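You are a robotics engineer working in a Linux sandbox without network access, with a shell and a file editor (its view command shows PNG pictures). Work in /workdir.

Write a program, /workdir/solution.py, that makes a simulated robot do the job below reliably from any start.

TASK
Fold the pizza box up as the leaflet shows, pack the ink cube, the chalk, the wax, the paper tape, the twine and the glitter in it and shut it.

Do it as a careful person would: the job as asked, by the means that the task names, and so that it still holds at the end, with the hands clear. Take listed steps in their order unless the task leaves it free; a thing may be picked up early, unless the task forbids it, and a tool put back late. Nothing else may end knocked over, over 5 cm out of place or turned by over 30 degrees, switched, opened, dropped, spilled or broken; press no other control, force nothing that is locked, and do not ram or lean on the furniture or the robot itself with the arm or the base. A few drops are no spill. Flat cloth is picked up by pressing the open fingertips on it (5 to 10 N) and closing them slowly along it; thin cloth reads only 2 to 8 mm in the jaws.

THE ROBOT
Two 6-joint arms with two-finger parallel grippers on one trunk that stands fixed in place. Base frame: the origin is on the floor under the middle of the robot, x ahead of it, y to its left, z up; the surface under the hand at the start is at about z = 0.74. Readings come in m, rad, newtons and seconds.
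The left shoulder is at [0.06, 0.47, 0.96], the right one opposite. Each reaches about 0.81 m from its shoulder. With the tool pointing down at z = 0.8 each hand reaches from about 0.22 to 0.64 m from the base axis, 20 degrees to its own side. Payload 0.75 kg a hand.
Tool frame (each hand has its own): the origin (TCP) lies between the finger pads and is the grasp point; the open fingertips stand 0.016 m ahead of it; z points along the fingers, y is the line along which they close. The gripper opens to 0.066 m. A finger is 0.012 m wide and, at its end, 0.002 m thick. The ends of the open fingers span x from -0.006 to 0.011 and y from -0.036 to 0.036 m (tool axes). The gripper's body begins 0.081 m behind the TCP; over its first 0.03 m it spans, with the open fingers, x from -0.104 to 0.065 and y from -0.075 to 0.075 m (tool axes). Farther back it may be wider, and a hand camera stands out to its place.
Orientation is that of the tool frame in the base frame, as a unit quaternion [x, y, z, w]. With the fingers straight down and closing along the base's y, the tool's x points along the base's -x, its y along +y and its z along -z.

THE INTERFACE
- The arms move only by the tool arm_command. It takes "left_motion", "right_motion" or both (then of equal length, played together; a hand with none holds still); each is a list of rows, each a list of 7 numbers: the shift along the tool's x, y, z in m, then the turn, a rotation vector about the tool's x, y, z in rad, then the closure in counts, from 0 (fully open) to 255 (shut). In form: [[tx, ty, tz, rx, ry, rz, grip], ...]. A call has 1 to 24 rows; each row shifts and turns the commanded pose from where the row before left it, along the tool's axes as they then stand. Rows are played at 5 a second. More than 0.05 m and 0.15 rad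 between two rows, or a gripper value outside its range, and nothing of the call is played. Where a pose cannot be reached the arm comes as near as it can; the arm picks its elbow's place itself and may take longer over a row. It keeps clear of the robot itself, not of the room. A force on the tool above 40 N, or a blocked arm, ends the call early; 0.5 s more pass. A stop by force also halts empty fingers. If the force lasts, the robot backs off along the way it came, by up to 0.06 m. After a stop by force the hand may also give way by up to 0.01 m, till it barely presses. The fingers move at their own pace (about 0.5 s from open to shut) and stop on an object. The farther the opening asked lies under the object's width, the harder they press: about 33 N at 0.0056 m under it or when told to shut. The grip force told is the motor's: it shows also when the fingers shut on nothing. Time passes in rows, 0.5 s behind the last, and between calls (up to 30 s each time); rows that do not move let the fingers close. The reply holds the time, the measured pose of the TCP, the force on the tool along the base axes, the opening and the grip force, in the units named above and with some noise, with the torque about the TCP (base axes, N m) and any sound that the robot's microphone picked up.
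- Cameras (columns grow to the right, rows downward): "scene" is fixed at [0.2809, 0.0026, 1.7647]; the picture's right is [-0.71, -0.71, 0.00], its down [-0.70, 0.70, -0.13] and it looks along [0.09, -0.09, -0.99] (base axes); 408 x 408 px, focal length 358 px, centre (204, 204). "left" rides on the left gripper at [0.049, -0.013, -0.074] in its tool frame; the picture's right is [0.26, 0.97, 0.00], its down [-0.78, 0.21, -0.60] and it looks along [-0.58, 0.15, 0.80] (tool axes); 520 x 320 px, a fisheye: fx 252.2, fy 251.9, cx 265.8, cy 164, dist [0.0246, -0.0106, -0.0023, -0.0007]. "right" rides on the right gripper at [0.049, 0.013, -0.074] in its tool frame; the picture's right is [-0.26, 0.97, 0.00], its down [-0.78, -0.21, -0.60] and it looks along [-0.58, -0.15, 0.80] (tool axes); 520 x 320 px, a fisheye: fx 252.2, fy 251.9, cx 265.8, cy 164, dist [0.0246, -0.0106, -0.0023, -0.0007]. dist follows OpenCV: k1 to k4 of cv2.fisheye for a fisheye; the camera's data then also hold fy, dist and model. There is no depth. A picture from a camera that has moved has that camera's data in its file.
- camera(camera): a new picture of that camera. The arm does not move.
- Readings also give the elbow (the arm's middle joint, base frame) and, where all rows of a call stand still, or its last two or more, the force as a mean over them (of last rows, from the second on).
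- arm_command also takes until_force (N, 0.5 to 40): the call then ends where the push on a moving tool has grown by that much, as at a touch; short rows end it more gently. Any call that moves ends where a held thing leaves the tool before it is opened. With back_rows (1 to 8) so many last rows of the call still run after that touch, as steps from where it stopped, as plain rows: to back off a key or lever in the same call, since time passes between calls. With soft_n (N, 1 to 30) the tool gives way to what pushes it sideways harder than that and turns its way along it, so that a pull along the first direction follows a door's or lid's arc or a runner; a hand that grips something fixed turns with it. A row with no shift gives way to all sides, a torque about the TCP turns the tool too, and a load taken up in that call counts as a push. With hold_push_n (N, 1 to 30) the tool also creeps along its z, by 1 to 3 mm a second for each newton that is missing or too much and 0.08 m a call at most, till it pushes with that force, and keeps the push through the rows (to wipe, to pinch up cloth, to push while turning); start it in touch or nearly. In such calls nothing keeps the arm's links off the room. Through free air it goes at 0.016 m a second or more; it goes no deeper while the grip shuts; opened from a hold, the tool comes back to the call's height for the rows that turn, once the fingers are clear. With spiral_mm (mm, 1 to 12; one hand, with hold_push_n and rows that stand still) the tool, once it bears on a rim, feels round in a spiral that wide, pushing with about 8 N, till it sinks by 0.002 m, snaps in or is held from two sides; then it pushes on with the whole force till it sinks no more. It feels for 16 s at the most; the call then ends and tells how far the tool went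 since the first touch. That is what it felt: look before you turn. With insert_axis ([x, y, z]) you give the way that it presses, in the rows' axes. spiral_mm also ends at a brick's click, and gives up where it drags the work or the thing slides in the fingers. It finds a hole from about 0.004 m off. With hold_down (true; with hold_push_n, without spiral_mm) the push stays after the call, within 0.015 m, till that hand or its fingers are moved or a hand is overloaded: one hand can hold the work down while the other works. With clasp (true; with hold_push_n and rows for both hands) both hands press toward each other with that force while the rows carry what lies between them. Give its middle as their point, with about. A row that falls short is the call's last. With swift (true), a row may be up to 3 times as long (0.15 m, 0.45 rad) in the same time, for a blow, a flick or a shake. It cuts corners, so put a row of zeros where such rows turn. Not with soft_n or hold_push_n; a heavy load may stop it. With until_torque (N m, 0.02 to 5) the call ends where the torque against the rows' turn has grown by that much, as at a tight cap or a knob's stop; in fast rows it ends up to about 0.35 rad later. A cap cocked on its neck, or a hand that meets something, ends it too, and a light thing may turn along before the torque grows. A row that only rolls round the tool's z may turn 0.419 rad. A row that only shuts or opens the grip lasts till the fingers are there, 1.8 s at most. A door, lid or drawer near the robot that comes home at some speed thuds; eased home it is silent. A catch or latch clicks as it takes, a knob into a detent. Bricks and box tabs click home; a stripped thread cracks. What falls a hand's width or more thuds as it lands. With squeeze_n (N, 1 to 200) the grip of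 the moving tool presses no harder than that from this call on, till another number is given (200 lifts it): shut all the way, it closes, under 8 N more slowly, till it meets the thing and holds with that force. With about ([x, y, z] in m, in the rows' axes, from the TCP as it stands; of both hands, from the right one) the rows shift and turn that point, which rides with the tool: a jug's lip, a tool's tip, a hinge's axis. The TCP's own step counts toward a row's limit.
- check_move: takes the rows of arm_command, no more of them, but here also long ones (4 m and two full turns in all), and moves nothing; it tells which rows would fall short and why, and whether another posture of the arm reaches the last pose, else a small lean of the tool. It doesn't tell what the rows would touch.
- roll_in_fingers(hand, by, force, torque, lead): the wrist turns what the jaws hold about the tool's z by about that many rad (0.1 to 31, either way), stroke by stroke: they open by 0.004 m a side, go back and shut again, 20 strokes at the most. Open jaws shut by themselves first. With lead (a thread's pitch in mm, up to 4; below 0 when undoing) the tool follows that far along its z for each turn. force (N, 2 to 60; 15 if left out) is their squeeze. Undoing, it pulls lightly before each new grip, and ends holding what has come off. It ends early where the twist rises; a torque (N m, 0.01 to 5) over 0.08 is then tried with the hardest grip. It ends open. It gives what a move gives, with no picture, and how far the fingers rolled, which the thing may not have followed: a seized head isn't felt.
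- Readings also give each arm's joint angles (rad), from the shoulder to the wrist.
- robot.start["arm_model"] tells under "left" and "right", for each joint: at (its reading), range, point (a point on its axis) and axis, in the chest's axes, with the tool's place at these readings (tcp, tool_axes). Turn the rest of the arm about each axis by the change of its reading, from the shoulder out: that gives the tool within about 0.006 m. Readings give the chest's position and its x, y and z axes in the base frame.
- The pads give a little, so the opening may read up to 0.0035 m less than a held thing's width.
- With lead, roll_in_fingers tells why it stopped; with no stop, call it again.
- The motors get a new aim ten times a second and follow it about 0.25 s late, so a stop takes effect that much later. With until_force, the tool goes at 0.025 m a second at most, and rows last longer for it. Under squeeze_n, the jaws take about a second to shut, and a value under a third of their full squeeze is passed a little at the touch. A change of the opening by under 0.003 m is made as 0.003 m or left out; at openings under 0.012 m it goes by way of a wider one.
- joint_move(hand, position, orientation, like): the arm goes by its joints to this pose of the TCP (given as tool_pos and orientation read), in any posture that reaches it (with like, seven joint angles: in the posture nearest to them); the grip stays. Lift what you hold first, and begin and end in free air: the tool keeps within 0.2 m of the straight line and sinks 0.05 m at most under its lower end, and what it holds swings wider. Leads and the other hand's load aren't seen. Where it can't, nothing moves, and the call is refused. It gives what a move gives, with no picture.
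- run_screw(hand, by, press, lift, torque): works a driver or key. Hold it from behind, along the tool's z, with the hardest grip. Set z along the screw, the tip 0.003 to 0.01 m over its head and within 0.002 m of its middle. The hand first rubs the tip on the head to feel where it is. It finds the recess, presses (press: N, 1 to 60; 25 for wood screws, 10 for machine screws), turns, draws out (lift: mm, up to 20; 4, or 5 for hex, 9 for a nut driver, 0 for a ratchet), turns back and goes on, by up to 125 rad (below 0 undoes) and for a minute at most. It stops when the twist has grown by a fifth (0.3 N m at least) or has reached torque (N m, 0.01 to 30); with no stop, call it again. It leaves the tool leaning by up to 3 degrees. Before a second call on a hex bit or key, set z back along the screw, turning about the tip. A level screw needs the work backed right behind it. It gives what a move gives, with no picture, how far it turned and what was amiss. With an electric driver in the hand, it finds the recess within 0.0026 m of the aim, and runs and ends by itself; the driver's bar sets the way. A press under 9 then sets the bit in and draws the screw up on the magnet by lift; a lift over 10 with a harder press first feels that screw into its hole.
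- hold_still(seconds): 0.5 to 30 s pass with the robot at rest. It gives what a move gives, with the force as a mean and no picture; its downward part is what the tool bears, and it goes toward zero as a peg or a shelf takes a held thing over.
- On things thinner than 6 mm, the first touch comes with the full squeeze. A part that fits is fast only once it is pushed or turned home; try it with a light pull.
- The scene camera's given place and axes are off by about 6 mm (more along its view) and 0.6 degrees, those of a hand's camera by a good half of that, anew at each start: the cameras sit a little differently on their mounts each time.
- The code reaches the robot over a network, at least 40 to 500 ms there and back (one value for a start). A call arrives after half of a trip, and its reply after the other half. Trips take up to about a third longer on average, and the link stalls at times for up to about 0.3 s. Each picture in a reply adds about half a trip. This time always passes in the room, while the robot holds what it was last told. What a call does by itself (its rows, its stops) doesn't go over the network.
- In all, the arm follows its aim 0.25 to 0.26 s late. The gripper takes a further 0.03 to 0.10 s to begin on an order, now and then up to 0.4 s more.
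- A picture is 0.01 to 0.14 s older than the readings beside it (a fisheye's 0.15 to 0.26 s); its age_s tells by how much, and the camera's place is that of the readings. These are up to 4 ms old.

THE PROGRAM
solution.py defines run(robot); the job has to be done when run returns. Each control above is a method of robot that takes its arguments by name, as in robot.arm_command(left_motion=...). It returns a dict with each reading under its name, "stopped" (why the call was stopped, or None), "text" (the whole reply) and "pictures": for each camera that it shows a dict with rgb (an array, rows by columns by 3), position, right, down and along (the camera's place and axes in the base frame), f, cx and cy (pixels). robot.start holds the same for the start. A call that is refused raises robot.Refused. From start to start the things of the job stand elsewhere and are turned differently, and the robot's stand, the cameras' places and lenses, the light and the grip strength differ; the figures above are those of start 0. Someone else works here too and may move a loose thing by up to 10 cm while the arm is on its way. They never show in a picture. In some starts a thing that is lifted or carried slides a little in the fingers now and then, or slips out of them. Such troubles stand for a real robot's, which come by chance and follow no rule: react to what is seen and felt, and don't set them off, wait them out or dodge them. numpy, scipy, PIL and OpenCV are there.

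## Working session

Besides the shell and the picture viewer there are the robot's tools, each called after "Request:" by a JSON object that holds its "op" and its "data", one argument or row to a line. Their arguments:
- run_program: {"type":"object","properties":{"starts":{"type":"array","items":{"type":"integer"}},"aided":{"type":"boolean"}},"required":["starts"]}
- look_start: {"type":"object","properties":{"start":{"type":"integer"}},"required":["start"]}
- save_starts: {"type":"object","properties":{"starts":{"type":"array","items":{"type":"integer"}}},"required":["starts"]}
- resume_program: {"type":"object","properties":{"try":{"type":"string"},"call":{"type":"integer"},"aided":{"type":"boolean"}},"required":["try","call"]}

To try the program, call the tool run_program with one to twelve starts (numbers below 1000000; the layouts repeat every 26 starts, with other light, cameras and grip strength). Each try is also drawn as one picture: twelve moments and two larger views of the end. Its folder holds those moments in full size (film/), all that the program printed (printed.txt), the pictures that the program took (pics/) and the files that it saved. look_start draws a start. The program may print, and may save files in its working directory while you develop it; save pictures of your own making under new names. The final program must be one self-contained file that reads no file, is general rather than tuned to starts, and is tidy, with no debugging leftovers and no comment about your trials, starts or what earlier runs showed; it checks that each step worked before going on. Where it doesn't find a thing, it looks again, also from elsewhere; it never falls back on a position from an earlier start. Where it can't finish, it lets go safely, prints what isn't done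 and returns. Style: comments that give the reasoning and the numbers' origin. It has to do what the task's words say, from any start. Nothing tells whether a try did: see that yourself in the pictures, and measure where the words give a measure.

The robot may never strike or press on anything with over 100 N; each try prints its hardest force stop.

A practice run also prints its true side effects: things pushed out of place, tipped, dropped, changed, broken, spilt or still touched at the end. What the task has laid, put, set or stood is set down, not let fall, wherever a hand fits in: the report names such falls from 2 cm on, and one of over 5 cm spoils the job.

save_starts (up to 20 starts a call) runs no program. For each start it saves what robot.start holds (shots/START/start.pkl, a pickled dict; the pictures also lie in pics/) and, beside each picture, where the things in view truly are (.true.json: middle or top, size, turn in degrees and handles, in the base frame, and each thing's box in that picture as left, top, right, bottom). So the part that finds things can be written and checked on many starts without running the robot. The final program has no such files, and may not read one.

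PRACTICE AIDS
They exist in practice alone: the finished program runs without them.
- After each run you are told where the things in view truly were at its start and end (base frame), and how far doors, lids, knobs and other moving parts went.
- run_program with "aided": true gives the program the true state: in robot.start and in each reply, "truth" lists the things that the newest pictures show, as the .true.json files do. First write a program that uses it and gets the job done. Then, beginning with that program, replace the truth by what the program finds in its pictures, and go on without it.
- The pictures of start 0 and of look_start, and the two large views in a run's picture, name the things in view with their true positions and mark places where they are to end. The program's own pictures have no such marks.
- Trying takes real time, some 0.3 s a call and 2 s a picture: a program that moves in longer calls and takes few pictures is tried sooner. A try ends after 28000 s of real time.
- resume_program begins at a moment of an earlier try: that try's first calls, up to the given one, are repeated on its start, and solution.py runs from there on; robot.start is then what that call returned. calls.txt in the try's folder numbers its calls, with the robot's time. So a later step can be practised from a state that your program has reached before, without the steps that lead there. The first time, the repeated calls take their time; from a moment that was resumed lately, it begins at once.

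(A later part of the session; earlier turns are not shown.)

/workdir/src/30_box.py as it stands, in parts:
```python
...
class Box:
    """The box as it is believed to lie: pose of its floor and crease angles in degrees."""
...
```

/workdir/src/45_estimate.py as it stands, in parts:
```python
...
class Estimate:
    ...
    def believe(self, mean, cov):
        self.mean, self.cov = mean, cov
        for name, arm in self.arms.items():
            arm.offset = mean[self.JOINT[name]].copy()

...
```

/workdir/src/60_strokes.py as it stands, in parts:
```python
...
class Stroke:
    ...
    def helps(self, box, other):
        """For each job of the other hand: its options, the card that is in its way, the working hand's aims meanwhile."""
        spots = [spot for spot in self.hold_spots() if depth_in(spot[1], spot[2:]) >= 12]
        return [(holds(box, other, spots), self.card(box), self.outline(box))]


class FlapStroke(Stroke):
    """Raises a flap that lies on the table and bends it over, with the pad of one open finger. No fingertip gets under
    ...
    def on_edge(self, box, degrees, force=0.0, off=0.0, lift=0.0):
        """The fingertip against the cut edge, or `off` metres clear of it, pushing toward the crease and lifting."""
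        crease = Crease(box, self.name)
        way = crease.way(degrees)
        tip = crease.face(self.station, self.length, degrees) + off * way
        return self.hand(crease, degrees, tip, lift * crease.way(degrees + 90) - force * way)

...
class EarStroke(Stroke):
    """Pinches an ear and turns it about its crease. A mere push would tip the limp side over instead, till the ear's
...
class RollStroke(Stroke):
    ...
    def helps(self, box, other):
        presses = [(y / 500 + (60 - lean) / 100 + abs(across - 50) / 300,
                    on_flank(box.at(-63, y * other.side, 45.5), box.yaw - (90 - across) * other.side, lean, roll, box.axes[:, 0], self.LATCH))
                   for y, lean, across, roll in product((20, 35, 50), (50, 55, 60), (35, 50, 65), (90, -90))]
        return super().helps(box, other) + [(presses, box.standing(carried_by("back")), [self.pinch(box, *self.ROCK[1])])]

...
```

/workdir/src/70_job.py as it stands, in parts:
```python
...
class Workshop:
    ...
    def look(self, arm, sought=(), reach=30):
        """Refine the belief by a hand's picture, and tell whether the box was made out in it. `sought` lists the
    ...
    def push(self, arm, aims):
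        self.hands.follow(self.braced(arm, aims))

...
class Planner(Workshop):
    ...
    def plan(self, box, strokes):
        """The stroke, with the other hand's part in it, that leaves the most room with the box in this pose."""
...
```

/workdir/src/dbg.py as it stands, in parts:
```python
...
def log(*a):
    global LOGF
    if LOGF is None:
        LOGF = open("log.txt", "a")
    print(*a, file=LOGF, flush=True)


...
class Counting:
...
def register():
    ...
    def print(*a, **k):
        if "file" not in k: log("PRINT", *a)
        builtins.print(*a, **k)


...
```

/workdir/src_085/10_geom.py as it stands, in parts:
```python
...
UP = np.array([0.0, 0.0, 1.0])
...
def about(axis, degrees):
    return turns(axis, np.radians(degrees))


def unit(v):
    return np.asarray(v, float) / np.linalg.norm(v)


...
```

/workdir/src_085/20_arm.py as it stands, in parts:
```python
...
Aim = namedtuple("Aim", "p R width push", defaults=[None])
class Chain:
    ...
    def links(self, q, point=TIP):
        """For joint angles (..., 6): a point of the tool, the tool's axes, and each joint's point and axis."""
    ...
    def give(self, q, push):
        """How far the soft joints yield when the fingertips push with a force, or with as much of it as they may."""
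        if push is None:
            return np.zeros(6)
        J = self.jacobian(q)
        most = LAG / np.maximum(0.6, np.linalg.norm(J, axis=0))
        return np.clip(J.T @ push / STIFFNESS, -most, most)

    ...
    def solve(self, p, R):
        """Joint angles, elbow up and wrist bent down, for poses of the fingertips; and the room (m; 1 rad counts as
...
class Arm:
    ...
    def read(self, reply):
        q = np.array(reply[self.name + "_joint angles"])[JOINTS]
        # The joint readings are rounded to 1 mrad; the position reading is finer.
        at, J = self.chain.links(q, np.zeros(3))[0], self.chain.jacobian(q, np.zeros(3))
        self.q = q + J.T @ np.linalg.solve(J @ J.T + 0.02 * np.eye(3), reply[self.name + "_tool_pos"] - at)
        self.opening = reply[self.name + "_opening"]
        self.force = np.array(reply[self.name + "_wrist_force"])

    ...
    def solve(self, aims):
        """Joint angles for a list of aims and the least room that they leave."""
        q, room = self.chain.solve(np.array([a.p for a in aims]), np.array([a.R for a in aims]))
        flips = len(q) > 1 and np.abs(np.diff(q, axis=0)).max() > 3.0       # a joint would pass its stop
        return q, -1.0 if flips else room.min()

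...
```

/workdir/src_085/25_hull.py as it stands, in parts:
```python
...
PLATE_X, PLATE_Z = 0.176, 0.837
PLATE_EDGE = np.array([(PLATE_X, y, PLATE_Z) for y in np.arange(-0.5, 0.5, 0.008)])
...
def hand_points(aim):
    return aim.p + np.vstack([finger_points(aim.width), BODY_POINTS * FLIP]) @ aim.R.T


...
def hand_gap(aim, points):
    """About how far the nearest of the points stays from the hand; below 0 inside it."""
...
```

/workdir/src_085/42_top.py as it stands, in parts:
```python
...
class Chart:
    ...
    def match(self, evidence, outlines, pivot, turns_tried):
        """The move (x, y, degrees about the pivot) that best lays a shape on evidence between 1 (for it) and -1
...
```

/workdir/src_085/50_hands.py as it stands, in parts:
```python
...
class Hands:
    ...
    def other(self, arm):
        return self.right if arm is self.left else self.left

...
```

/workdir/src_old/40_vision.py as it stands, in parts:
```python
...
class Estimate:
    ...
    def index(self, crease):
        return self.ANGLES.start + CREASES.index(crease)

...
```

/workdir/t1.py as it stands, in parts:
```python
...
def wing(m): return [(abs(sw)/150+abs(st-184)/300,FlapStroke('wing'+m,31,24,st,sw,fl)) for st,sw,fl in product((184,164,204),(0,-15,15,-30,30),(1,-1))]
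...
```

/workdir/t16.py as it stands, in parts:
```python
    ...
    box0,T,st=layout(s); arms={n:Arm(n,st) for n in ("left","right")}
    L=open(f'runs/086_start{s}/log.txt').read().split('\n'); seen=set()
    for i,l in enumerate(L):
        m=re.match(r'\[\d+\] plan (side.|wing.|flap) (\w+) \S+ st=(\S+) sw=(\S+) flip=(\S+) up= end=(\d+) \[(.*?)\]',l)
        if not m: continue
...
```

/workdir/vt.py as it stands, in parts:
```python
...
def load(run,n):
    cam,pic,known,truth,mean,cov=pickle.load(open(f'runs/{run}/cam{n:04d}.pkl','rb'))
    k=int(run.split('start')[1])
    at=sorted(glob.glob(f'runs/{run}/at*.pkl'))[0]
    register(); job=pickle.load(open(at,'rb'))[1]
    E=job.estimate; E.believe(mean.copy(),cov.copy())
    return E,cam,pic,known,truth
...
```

View /workdir/v/a.png

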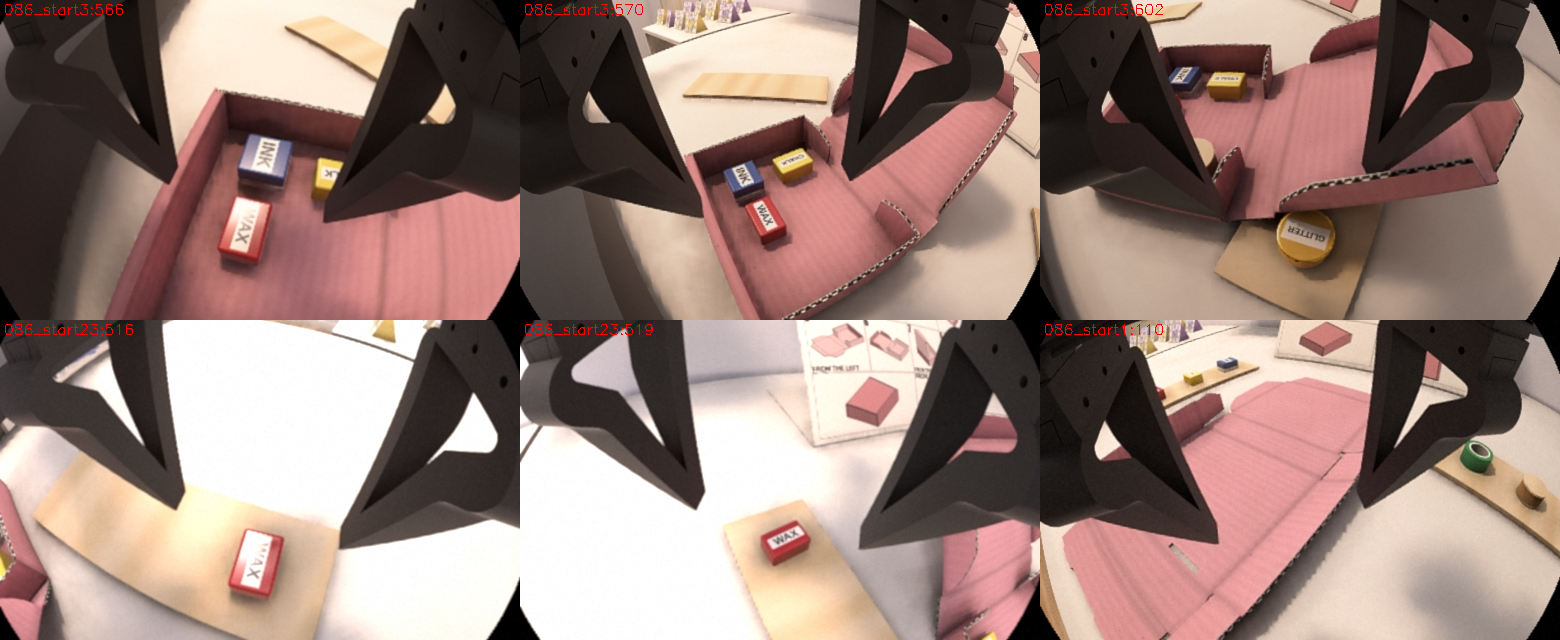

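```bash
cd /workdir && sed -n 181,185p runs/086_start19/calls.txt; grep -h "out of reach" runs/086*/log.txt | cut -c1-220; sed -n 338,340p runs/086_start2/calls.txt; cat > t17.py <<'EOF'
from vt import *
register(); n,job=pickle.load(open('runs/086_start19/at0168.pkl','rb'))
E,cam,pic,known,truth=load('086_start19',180); job.estimate.believe(E.mean,E.cov); job.look.__func__
box=job.box; arm=job.hands.right
s=EarStroke(arm,"front ear-",151,78,-1)
for a in np.linspace(-9,40,8):
    aim=s.aim(box,a); q=arm.solve([aim])[0][0]-arm.offset
    p,R,_,_=arm.chain.links(q); t=Aim(p,R,0.003); P=hand_points(t); k=np.max(P[:,::2]-[PLATE_X,PLATE_Z],1)
    print(round(a),round(1000*hand_gap(t,PLATE_EDGE),1),round(1000*k.min(),1),((P[k.argmin()]-p)@R*1000).round(),(P[k.argmin()]*1000).round(),q.round(2))
EOF
export OMP_NUM_THREADS=1 OPENBLAS_NUM_THREADS=1; python3 t17.py; sed -n 96,149p src/42_top.py; sed -n 41,61p src/40_vision.py
```

```text
181 418.8 s arm_command
182 420.2 s arm_command
183 422.8 s hold_still
184 426.1 s arm_command
185 427.9 s arm_command
   !! call 182 right hand out of reach, approached as far as the arm can: row 4 (row 4: the arm would meet the robot's body; short by 0.005 m and 0.122 rad)
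   !! call 184 right hand out of reach, approached as far as the arm can: row 11 (row 11: the arm would meet the robot's body; short by 0.007 m and 0.052 rad)
   !! call 339 left hand out of reach, approached as far as the arm can: row 1 (row 1: the arm would meet the other arm; short by 0.009 m and 0.017 rad)
338 836.7 s arm_command
339 837.9 s arm_command
340 839.8 s arm_command
-9 5.1 4.9 [-32.  45. -92.] [ 181. -162.  842.] [ 1.1  0.4  2.1  0.1  0.4 -2.1]
-2 -0.4 -1.2 [-32.  75. -92.] [ 172. -182.  836.] [ 1.2  0.4  2.1  0.1  0.4 -2. ]
5 1.4 0.7 [-32.  75. -92.] [ 165. -173.  838.] [ 1.2  0.4  2.1  0.1  0.4 -1.9]
12 1.2 1.7 [-29.  28. -70.] [ 178. -115.  830.] [ 1.2  0.4  2.   0.1  0.4 -1.8]
19 0.9 1.5 [-29.  28. -70.] [ 178. -106.  832.] [ 1.2  0.4  2.   0.1  0.5 -1.6]
26 1.8 2.5 [-29.  28. -70.] [178. -98. 834.] [ 1.2  0.4  2.   0.1  0.5 -1.5]
33 3.9 4.5 [-29.  28. -70.] [180. -90. 836.] [ 1.2  0.4  2.   0.1  0.5 -1.4]
40 5.6 7.4 [-29.  28. -70.] [183. -82. 838.] [ 1.1  0.5  2.   0.1  0.5 -1.3]
# log(blue / green), and how far in from the rim it reaches (mm). All as measured in pictures.
Thing = namedtuple("Thing", "name length width height tint band")
THINGS = [Thing("ink cube", 32, 32, 19, (-0.19, 0.44), 3), Thing("chalk", 36, 24, 18, (0.0, -0.62), 3),
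          Thing("wax", 36, 24, 18, (1.0, 0.08), 3), Thing("paper tape", 35, 0, 18, (-0.57, -0.31), 3),
          Thing("twine", 34, 0, 19, (0.08, -0.14), 10), Thing("glitter", 34, 0, 19, (0.18, -0.71), 3)]
WOOD, PINK = np.array([0.09, -0.15]), np.array([0.3, 0.08])
Sighting = namedtuple("Sighting", "score foot yaw")      # foot: the middle of the thing's underside


def top_rim(thing):
    """Points around a thing's top and the outward normals there, from its middle and with its length along x."""
    if not thing.width:
        normals = np.array([toward(a) for a in range(0, 360, 15)])
        return normals * thing.length / 2 * MM, normals
    normals = np.repeat([toward(a) for a in range(0, 360, 90)], 6, 0)
    points = normals + np.cross(UP, normals) * np.tile(np.linspace(-0.8, 0.8, 6), 4)[:, None]
    return points * [thing.length / 2 * MM, thing.width / 2 * MM, 0], normals


def find_thing(view, colours, thing, near, radius):
    """The best sighting of a thing that stands as high as `near` and within `radius` of it. It scores by the share of
    the rim that has the thing's colour inside and an edge on it; only the edge tells the twine from its board."""
    tint, own = np.log(colours.rgb[..., ::2] / colours.rgb[..., 1:2]), np.array(thing.tint)
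    pixel = np.linalg.norm(near - view.position) / view.picture["f"]
    # Shade deepens a colour; blur thins it with the label's white or the board's wood, the more so from afar.
    weakest = np.interp(pixel, [1 * MM, 2.5 * MM], [0.6, 0.35])
    shades = [own * s + WOOD * (1 - s) * w for s in np.geomspace(weakest, 1.5, 10) for w in ((0, 0.7) if s < 1 else (0,))]
    off = np.min([np.abs(tint - shade).max(-1) / (0.03 + 0.1 * np.linalg.norm(shade)) for shade in shades], 0)
    alike = np.float32(np.clip(2 - off, 0, 1) * (np.abs(tint - PINK).max(-1) > 0.08))
    logs, top = np.float32(np.log(colours.rgb)), thing.height * MM * UP

    def scores(feet, yaw, gap):
        points, normals = (part @ about(UP, yaw).T for part in top_rim(thing))
        rims = feet[:, None] + points
        inside = np.minimum(*(sample(alike, view.project(rims + top - normals * mm * MM)) for mm in (2.5, thing.band)))
        upper, lower = (np.abs(sample(logs, view.project(rim + gap * normals))
                               - sample(logs, view.project(rim - gap * normals))).max(-1) for rim in (rims + top, rims))
        edge = np.maximum(upper, lower * (((view.position - rims) * normals).sum(-1) > 0))
        return (inside * edge / (edge + 0.05)).mean(1)

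    def best(feet, yaws, gap):
        table = np.array([scores(feet, yaw, max(gap, pixel)) for yaw in yaws])
        i, j = np.unravel_index(table.argmax(), table.shape)
        return Sighting(table[i, j], feet[j], yaws[i])

    chart = Chart(view, near[2] + top[2], near[:2] - radius, near[:2] + radius)
    yaws = np.arange(0, 180, 15) if thing.width else [0]
    patch = cv2.blur(chart.of(alike), (11, 11)) - 0.7 * cv2.blur(chart.of(alike), (21, 21))
    likely = np.argsort(-patch, axis=None)[:6000 // len(yaws)]
    found = best(chart.points.reshape(-1, 3)[likely] - top, yaws, 2 * MM)
    for step in (1.5, 0.5):
        around = np.array([(x, y, 0) for x, y in product(range(-2, 3), repeat=2)]) * step * MM
        found = best(found.foot + around, found.yaw + 3 * step * np.arange(-2, 3) if thing.width else [0], 1.2 * MM)
    return found
class Colours:
    """What the finders need of a picture. The table, which is most of what is light in it, sets what counts as grey."""

    def __init__(self, picture):
        rgb = cv2.GaussianBlur(picture["rgb"].astype(np.float32), (0, 0), 0.7) + 4
        self.light = rgb.mean(-1)
        white = np.percentile(self.light, 90)
        cast = rgb / rgb[..., 1:2]
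        plain = (self.light > 0.5 * white) & (cast[..., 0] * cast[..., 2] < 1.25)
        self.rgb = rgb / (np.median(cast[plain], 0) if plain.any() else 1)
        red, green, blue = self.rgb.transpose(2, 0, 1)
        # Pink card has more red and blue than green; table and wood do not. The ratio holds in light and shade, the
        # difference keeps a blurred edge in its place.
        self.pink = np.log(red * blue / green ** 2)
        self.chroma = red + blue - 2 * green
        self.warm = np.log(red / blue)
        # The robot is dark and has no colour; the flutes in a cut edge are so too, but narrower.
        robot = np.uint8((self.light < 0.4 * white) & (np.ptp(self.rgb, axis=-1) < 22))
        robot = cv2.morphologyEx(robot, cv2.MORPH_OPEN, disc(3))
        self.free = np.float32(1 - cv2.dilate(robot, disc(3), borderValue=1))
```

```bash
cd /workdir && cat > t18.py <<'EOF'
from vt import *
import re
register()
for s in (0,2,3,15,23):
    L=open(f'runs/086_start{s}/log.txt').read().split('\n')
    for i,l in enumerate(L):
        if l.startswith('== ['): at=int(l[4:l.index(']')])
        m=re.match(r'\[\d+\] plan (side.|wing.|flap) (\w+) \S+ st=(\S+) sw=(\S+) flip=(\S+) up= end=(\d+) \[(.*?)\]',l)
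        if not m: continue
        name,an,sta,sw,fl,end,pose=m.groups(); x,y,yaw=map(float,pose.split())
        _,W=pickle.load(open(f'runs/086_start{s}/at{at:04d}.pkl','rb'))
        arm=W.hands.arms[an]; other=W.hands.other(arm); S=FlapStroke(arm,name,int(end),int(sta),int(sw),int(fl))
        box=Box(np.array([x/1000,y/1000,0.7415]),about(UP,yaw),W.box.angles); P=W.plan(box,[S])
        if P.stroke is None: continue
        a=S.on_edge(box,6,S.grip,0,10); h=P.helps[0][-1]
        soft=unit(np.cross(UP,h.p-other.chain.shoulder)); h=h._replace(push=-0.65*(a.push@soft)*soft-28*UP)
        def told(arm,a):
            q=arm.solve([a])[0][0]; return Aim(*arm.chain.links(q-arm.offset+arm.chain.give(q,a.push))[:2],a.width)
        ta,th=told(arm,a),told(other,h)
        print(s,name,"true %.0f told %.0f %.0f"%(1000*hand_gap(h,hand_points(a)),1000*hand_gap(th,hand_points(ta)),1000*hand_gap(ta,hand_points(th))),end=" | ")
    print()
EOF
export OMP_NUM_THREADS=1 OPENBLAS_NUM_THREADS=1; python3 t18.py
```

```text
0 side- true 35 told 26 35 | 0 side+ true 35 told 20 26 | 0 wing- true 35 told -4 1 | 0 wing+ true 29 told -4 -2 | 0 flap true 27 told -7 -8 | 0 flap true 33 told -4 -3 | 
2 side- true 35 told 30 35 | 2 side+ true 34 told 23 32 | 2 wing- true 35 told 2 3 | 2 wing+ true 25 told -14 -8 | 2 wing+ true 30 told -9 -3 | 2 flap true 35 told -10 -9 | 
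3 side- true 35 told 30 35 | 3 side+ true 35 told 20 22 | 3 wing- true 35 told -1 -2 | 3 wing+ true 31 told -10 -3 | 3 wing+ true 30 told -5 -8 | 3 flap true 35 told -14 -3 | 3 flap true 32 told -16 -5 | 
15 side+ true 35 told 10 14 | 15 side- true 35 told 25 35 | 15 wing+ true 35 told -9 -5 | 15 wing+ true 35 told -10 -5 | 15 wing- true 35 told -14 -9 | 15 flap true 26 told 0 -6 | 
23 side- true 35 told 35 35 | 23 side+ true 35 told 28 34 | 23 wing- true 35 told 6 6 | 23 wing- true 35 told 5 6 | 23 wing+ true 31 told 7 7 | 23 wing+ true 31 told 7 7 | 23 flap true 25 told -2 -7 | 
```

```bash
cd /workdir; ls; wc -l src/*.py; cat mk.sh; cat lg.sh
```

```text
__pycache__
an1.py
an2.py
an3.py
an4.py
an5.py
an6.py
an7.py
boxm.py
cam0.py
dry.py
e1.py
e2.py
ed.py
ex
f_a.txt
f_b.txt
fake.py
fake1.txt
fits.pkl
kin.py
last.sh
lay.py
lg.sh
lib0.py
mk.sh
mont.py
old
pics
pics.py
runs
shots
solution.py
src
src_073
src_077
src_085
src_old
start0
t1.py
t10.py
t11.py
t12.py
t13.py
t14.py
t15.py
t16.py
t17.py
t18.py
t2.py
t3.py
t4.py
t5.py
t6.py
t7.py
t8.py
t9.py
t_ik.py
t_lay.py
t_plan.py
top.py
v
vt.py
    82 src/10_geom.py
   167 src/20_arm.py
   133 src/25_hull.py
   190 src/30_box.py
   140 src/40_vision.py
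   149 src/42_top.py
   162 src/45_estimate.py
   104 src/50_hands.py
   353 src/60_strokes.py
   413 src/70_job.py
   286 src/80_fold.py
   187 src/85_pack.py
    85 src/90_run.py
   206 src/dbg.py
  2657 total
#!/bin/bash
# usage: mk.sh experiment.py  -> solution.py
cd /workdir; cat src/[0-9]*.py src/dbg.py "$@" > solution.py; python3 -m py_compile solution.py
#!/bin/bash
# usage: lg.sh run [from-pattern [to-pattern]] : the log without the settled creases
awk -v a="${2:-.}" -v b="${3:-XXXX}" '$0~a{f=1} f&&$0~b{exit} f' runs/$1/log.txt | sed -E 's/((s|be|fe)[+-]=(8[0-9]|90)|(front|top|inner)=(8[6-9]|9[0-3]))(\/[0-9]+)? //g; s/\. / /g; s/\.\]/]/g; s/\[ +/[/g; s/([^ ]) +/\1 /g; s/^ +/ /' | cut -c1-190
```

```bash
cd /workdir; cat src/10_geom.py src/20_arm.py
```

```text
from collections import namedtuple
from contextlib import suppress
from functools import lru_cache, partial
from itertools import product

import cv2
import numpy as np
from scipy.spatial.transform import Rotation

MM = 0.001
UP = np.array([0.0, 0.0, 1.0])
TABLE_Z = 0.74                       # from the robot's description


class Failed(Exception):
    """A step could not be done."""


class NoRoom(Failed):
    """No way was found that keeps the hands clear."""


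class Slipped(Failed):
    """What the fingers held has left them."""


# ---------------------------------------------------------------- geometry

def turn(v):
    """Rotation matrix of a rotation vector."""
    angle = np.sqrt(v[0] * v[0] + v[1] * v[1] + v[2] * v[2])
    return turns(np.asarray(v) / angle, angle) if angle > 1e-12 else np.eye(3)


def turns(axis, angles):
    """Rotation matrices about one unit axis."""
    k = np.array([[0, -axis[2], axis[1]], [axis[2], 0, -axis[0]], [-axis[1], axis[0], 0]])
    angles = np.asarray(angles)[..., None, None]
    return np.eye(3) + np.sin(angles) * k + (1 - np.cos(angles)) * (k @ k)


def turn_of(R):
    return Rotation.from_matrix(R).as_rotvec()


def about(axis, degrees):
    return turns(axis, np.radians(degrees))


def unit(v):
    return np.asarray(v, float) / np.linalg.norm(v)


def wrap(angle, period=360.0):
    return (angle + period / 2) % period - period / 2


def bearing(v):
    """Compass direction of a vector: degrees from the base's x toward its y."""
    return np.degrees(np.arctan2(v[1], v[0]))


def toward(degrees):
    return np.array([np.cos(np.radians(degrees)), np.sin(np.radians(degrees)), 0.0])


def attitude(heading, lean, back):
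    """Tool axes for fingers that lean `lean` degrees from straight down, tips toward the compass direction
    `heading`. Stood upright again, the tool's back (-x, the side away from the camera) would face `back`."""
    return about(toward(heading - 90), lean) @ about(UP, back) @ np.diag([-1.0, 1.0, -1.0])


def line_of(a, b, step):
    """Points from a to b, at most a step apart."""
    return np.linspace(a, b, int(np.linalg.norm(np.subtract(b, a)) / step) + 2)


def block(low, high, step):
    """Points on the faces of an axis-aligned block."""
    ticks = [np.linspace(a, b, int(np.ceil((b - a) / step)) + 1) for a, b in zip(low, high)]
    points = np.stack(np.meshgrid(*ticks), -1).reshape(-1, 3)
    return points[((points == low) | (points == high)).any(1)]


# ---------------------------------------------------------------- arms

TIP = np.array([3.5, 0.0, 16.0]) * MM    # middle of the fingertips' edge in the tool frame
OPEN = 0.066
JOINTS = [0, 1, 3, 4, 5, 6]              # the third of the seven readings is a joint that does not exist
# The servo stops short of its aim by its friction and hangs below it by the arm's weight. Both were fitted to steps
# in free air: rad, and rad for each N m of weight, with three masses (kg) at the elbow, the wrist and the gripper.
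MASSES = np.array([0.6, 0.8, 1.0])
FRICTION = np.array([2.4, 2.5, 4.0, 3.4, 4.0, 3.3]) * 1e-3
FRICTION_BY_WEIGHT = np.array([0.0, 1.2, 0.8, 0.0, 0.0, 0.0]) * 1e-3
SAG_BY_WEIGHT = np.array([0.0, 2.1, 1.65, 0.0, 0.0, 0.0]) * 1e-3
STIFFNESS = np.array([74.0, 265.0, 285.0, 51.0, 130.0, 15.0])   # N m/rad, from pushes on the table
LAG = 0.074                              # m; an arm that is 0.085 m behind its command counts as blocked

# Where the middle of the fingertips is to be, the tool's axes, the opening, and the force (N) to push with there.
Aim = namedtuple("Aim", "p R width push", defaults=[None])


class Chain:
    """Kinematics of one arm, from the model that the robot gives: a turret, two links and a ball wrist."""

    def __init__(self, model, chest, chest_axes):
        frame = np.array(chest_axes).T
        self.low, self.high = np.array(model["range"])[JOINTS].T
        self.points = np.array(model["point"])[JOINTS] @ frame.T + chest
        self.axes = np.array([frame @ unit(a) for a in np.array(model["axis"])[JOINTS]])
        self.tcp = frame @ model["tcp"] + chest
        self.tool = frame @ Rotation.from_matrix(np.array(model["tool_axes"]).T).as_matrix()
        self.tcp, self.tool, self.points, self.axes = self.links(-np.array(model["at"])[JOINTS], np.zeros(3))
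        self.shoulder, elbow, wrist = self.points[[1, 2, 4]]
        self.wrist_in_tool = self.tool.T @ (wrist - self.tcp) - TIP
        self.down = -np.sign(self.axes[0, 2]) * self.axes[0]
        self.ahead = np.cross(self.down, self.axes[1])
        # The two links as complex numbers in the arm's plane: real part outward, imaginary part downward.
        plane = self.ahead + 1j * self.down
        self.upper, self.fore = (elbow - self.shoulder) @ plane, (wrist - elbow) @ plane
        self.span = abs(self.upper) + abs(self.fore) - 0.008       # the robot will not stretch the arm fully

    def links(self, q, point=TIP):
        """For joint angles (..., 6): a point of the tool, the tool's axes, and each joint's point and axis."""
        R, t, points, axes = np.broadcast_to(np.eye(3), q.shape[:-1] + (3, 3)), 0.0, [], []
        for i in range(6):
            points.append(R @ self.points[i] + t)
            axes.append(R @ self.axes[i])
            R = R @ turns(self.axes[i], q[..., i])
            t = points[i] - R @ self.points[i]
        tool = R @ self.tool
        return R @ self.tcp + t + tool @ point, tool, np.stack(points, -2), np.stack(axes, -2)

    def jacobian(self, q, point=TIP):
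        p, _, points, axes = self.links(q, point)
        return np.cross(axes, p - points).T

    def give(self, q, push):
        """How far the soft joints yield when the fingertips push with a force, or with as much of it as they may."""
        if push is None:
            return np.zeros(6)
        J = self.jacobian(q)
        most = LAG / np.maximum(0.6, np.linalg.norm(J, axis=0))
        return np.clip(J.T @ push / STIFFNESS, -most, most)

    def lag(self, p, push):
        """How far the turret, by far the softest joint, would let the fingertips at p fall behind under a push."""
        lever = p - self.shoulder
        return np.abs(np.cross(lever, push)[..., 2]) / STIFFNESS[0] * np.maximum(0.6, np.linalg.norm(lever[..., :2], axis=-1))

    def weight(self, q):
        """The torque of the arm's own weight on each joint."""
        p, R, points, axes = self.links(q)
        masses = np.array([points[2], points[4], p - 0.14 * R[:, 2]])
        carried = np.arange(6) < np.array([[2], [4], [6]])
        return -9.8 * MASSES @ (np.cross(axes, masses[:, None] - points)[..., 2] * carried)

    def solve(self, p, R):
        """Joint angles, elbow up and wrist bent down, for poses of the fingertips; and the room (m; 1 rad counts as
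        0.1 m) that is left to the arm's reach, its joint limits and the straight wrist."""
        wrist = p + R @ self.wrist_in_tool - self.shoulder
        ahead, aside = wrist @ self.ahead, wrist @ np.cross(self.axes[0], self.ahead)
        target = np.hypot(ahead, aside) + 1j * (wrist @ self.down)
        a, b = abs(self.upper), abs(self.fore)
        bend = np.arccos(np.clip((abs(target) ** 2 - a * a - b * b) / (2 * a * b), -1, 1))
        q1, q3 = np.arctan2(aside, ahead), bend - np.angle(self.fore / self.upper)
        q2 = np.angle(target / (self.upper + self.fore * np.exp(1j * q3)))
        arm = turns(self.axes[0], q1) @ turns(self.axes[1], q2 + q3)
        basis = np.array([np.cross(self.axes[4], self.axes[3]), self.axes[4], self.axes[3]])
        M = basis @ np.swapaxes(arm, -1, -2) @ R @ self.tool.T @ basis.T
        q = np.stack([q1, q2, q3, np.arctan2(M[..., 1, 2], M[..., 0, 2]), np.arccos(np.clip(M[..., 2, 2], -1, 1)),
                      np.arctan2(M[..., 2, 1], -M[..., 2, 0]) * np.sign(self.axes[5] @ self.axes[3])], -1)
        limits = np.minimum(np.minimum(q - self.low, self.high - q).min(-1) - 0.12, q[..., 4] - 0.2)
        return q, np.minimum(self.span - abs(target), 0.1 * limits)


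class Arm:
    """One arm. Poses are those of the fingertips, as they truly lie."""

    def __init__(self, name, start):
        self.name = name
        self.side, self.mark = (1, "+") if name == "left" else (-1, "-")
        self.chain = Chain(start["arm_model"][name], start["chest position"], start["chest axes"])
        self.offset = np.zeros(6)              # true joint angles minus their readings
        self.width = OPEN
        self.read(start)
        self.restart(self.q)

    def restart(self, q):
        self.wanted = q.copy()                 # the readings that the last aim asks for
        self.way = np.zeros(6)                 # which way each joint last moved
        self.command = self.drive(None)        # joint angles of the pose that the robot was last told
        self.in_step = False                   # whether those are known exactly

    def drive(self, push):
        """The command that holds the wanted angles against weight and friction and pushes with a force."""
        weight = self.chain.weight(self.wanted)
        command = self.wanted - SAG_BY_WEIGHT * weight + self.way * (FRICTION + FRICTION_BY_WEIGHT * np.abs(weight))
        return command + self.chain.give(self.wanted, push)

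    def read(self, reply):
        q = np.array(reply[self.name + "_joint angles"])[JOINTS]
        # The joint readings are rounded to 1 mrad; the position reading is finer.
        at, J = self.chain.links(q, np.zeros(3))[0], self.chain.jacobian(q, np.zeros(3))
        self.q = q + J.T @ np.linalg.solve(J @ J.T + 0.02 * np.eye(3), reply[self.name + "_tool_pos"] - at)
        self.opening = reply[self.name + "_opening"]
        self.force = np.array(reply[self.name + "_wrist_force"])

    @property
    def now(self):
        return Aim(*self.chain.links(self.q + self.offset)[:2], self.opening)

    @property
    def goal(self):
        return Aim(*self.chain.links(self.wanted + self.offset)[:2], self.width)

    def solve(self, aims):
        """Joint angles for a list of aims and the least room that they leave."""
        q, room = self.chain.solve(np.array([a.p for a in aims]), np.array([a.R for a in aims]))
        flips = len(q) > 1 and np.abs(np.diff(q, axis=0)).max() > 3.0       # a joint would pass its stop
        return q, -1.0 if flips else room.min()

    def commands(self, aims):
        """Joint commands and openings that make the soft joints follow the aims and push as they ask. The fingers
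        obey about one row sooner than the arm, so they are told one row later."""
        if aims[0].p is None:                  # stay, and only change the push
            return [(self.drive(aim.push), self.width) for aim in aims]
        postures, room = self.solve(aims)
        if room < -0.007:
            raise Failed(f"the {self.name} hand cannot reach {np.round(aims[-1].p, 3)}")
        there, out = self.wanted, []
        for q, aim in zip(postures, aims):
            self.wanted = q - self.offset
            moves = np.abs(self.wanted - there) > 0.001
            self.way = np.where(moves, np.sign(self.wanted - there), self.way)
            there = np.where(moves, self.wanted, there)
            out.append((self.drive(aim.push), self.width))
            self.width = aim.width
        return out if out[-1][1] == self.width else out + [(out[-1][0], self.width)]

    def step(self, command):
        """The shift and turn, in the tool's axes, from the last command to this one."""
        p, R, _, _ = self.chain.links(np.array([self.command, command]), np.zeros(3))
        return R[0].T @ (p[1] - p[0]), turn_of(R[0].T @ R[1])

    def row(self, command, width):
        shift, rotation = self.step(command)
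        self.command = command
        return [*map(float, shift), *map(float, rotation), int(round(255 * np.clip(1 - width / OPEN, 0, 1)))]
```

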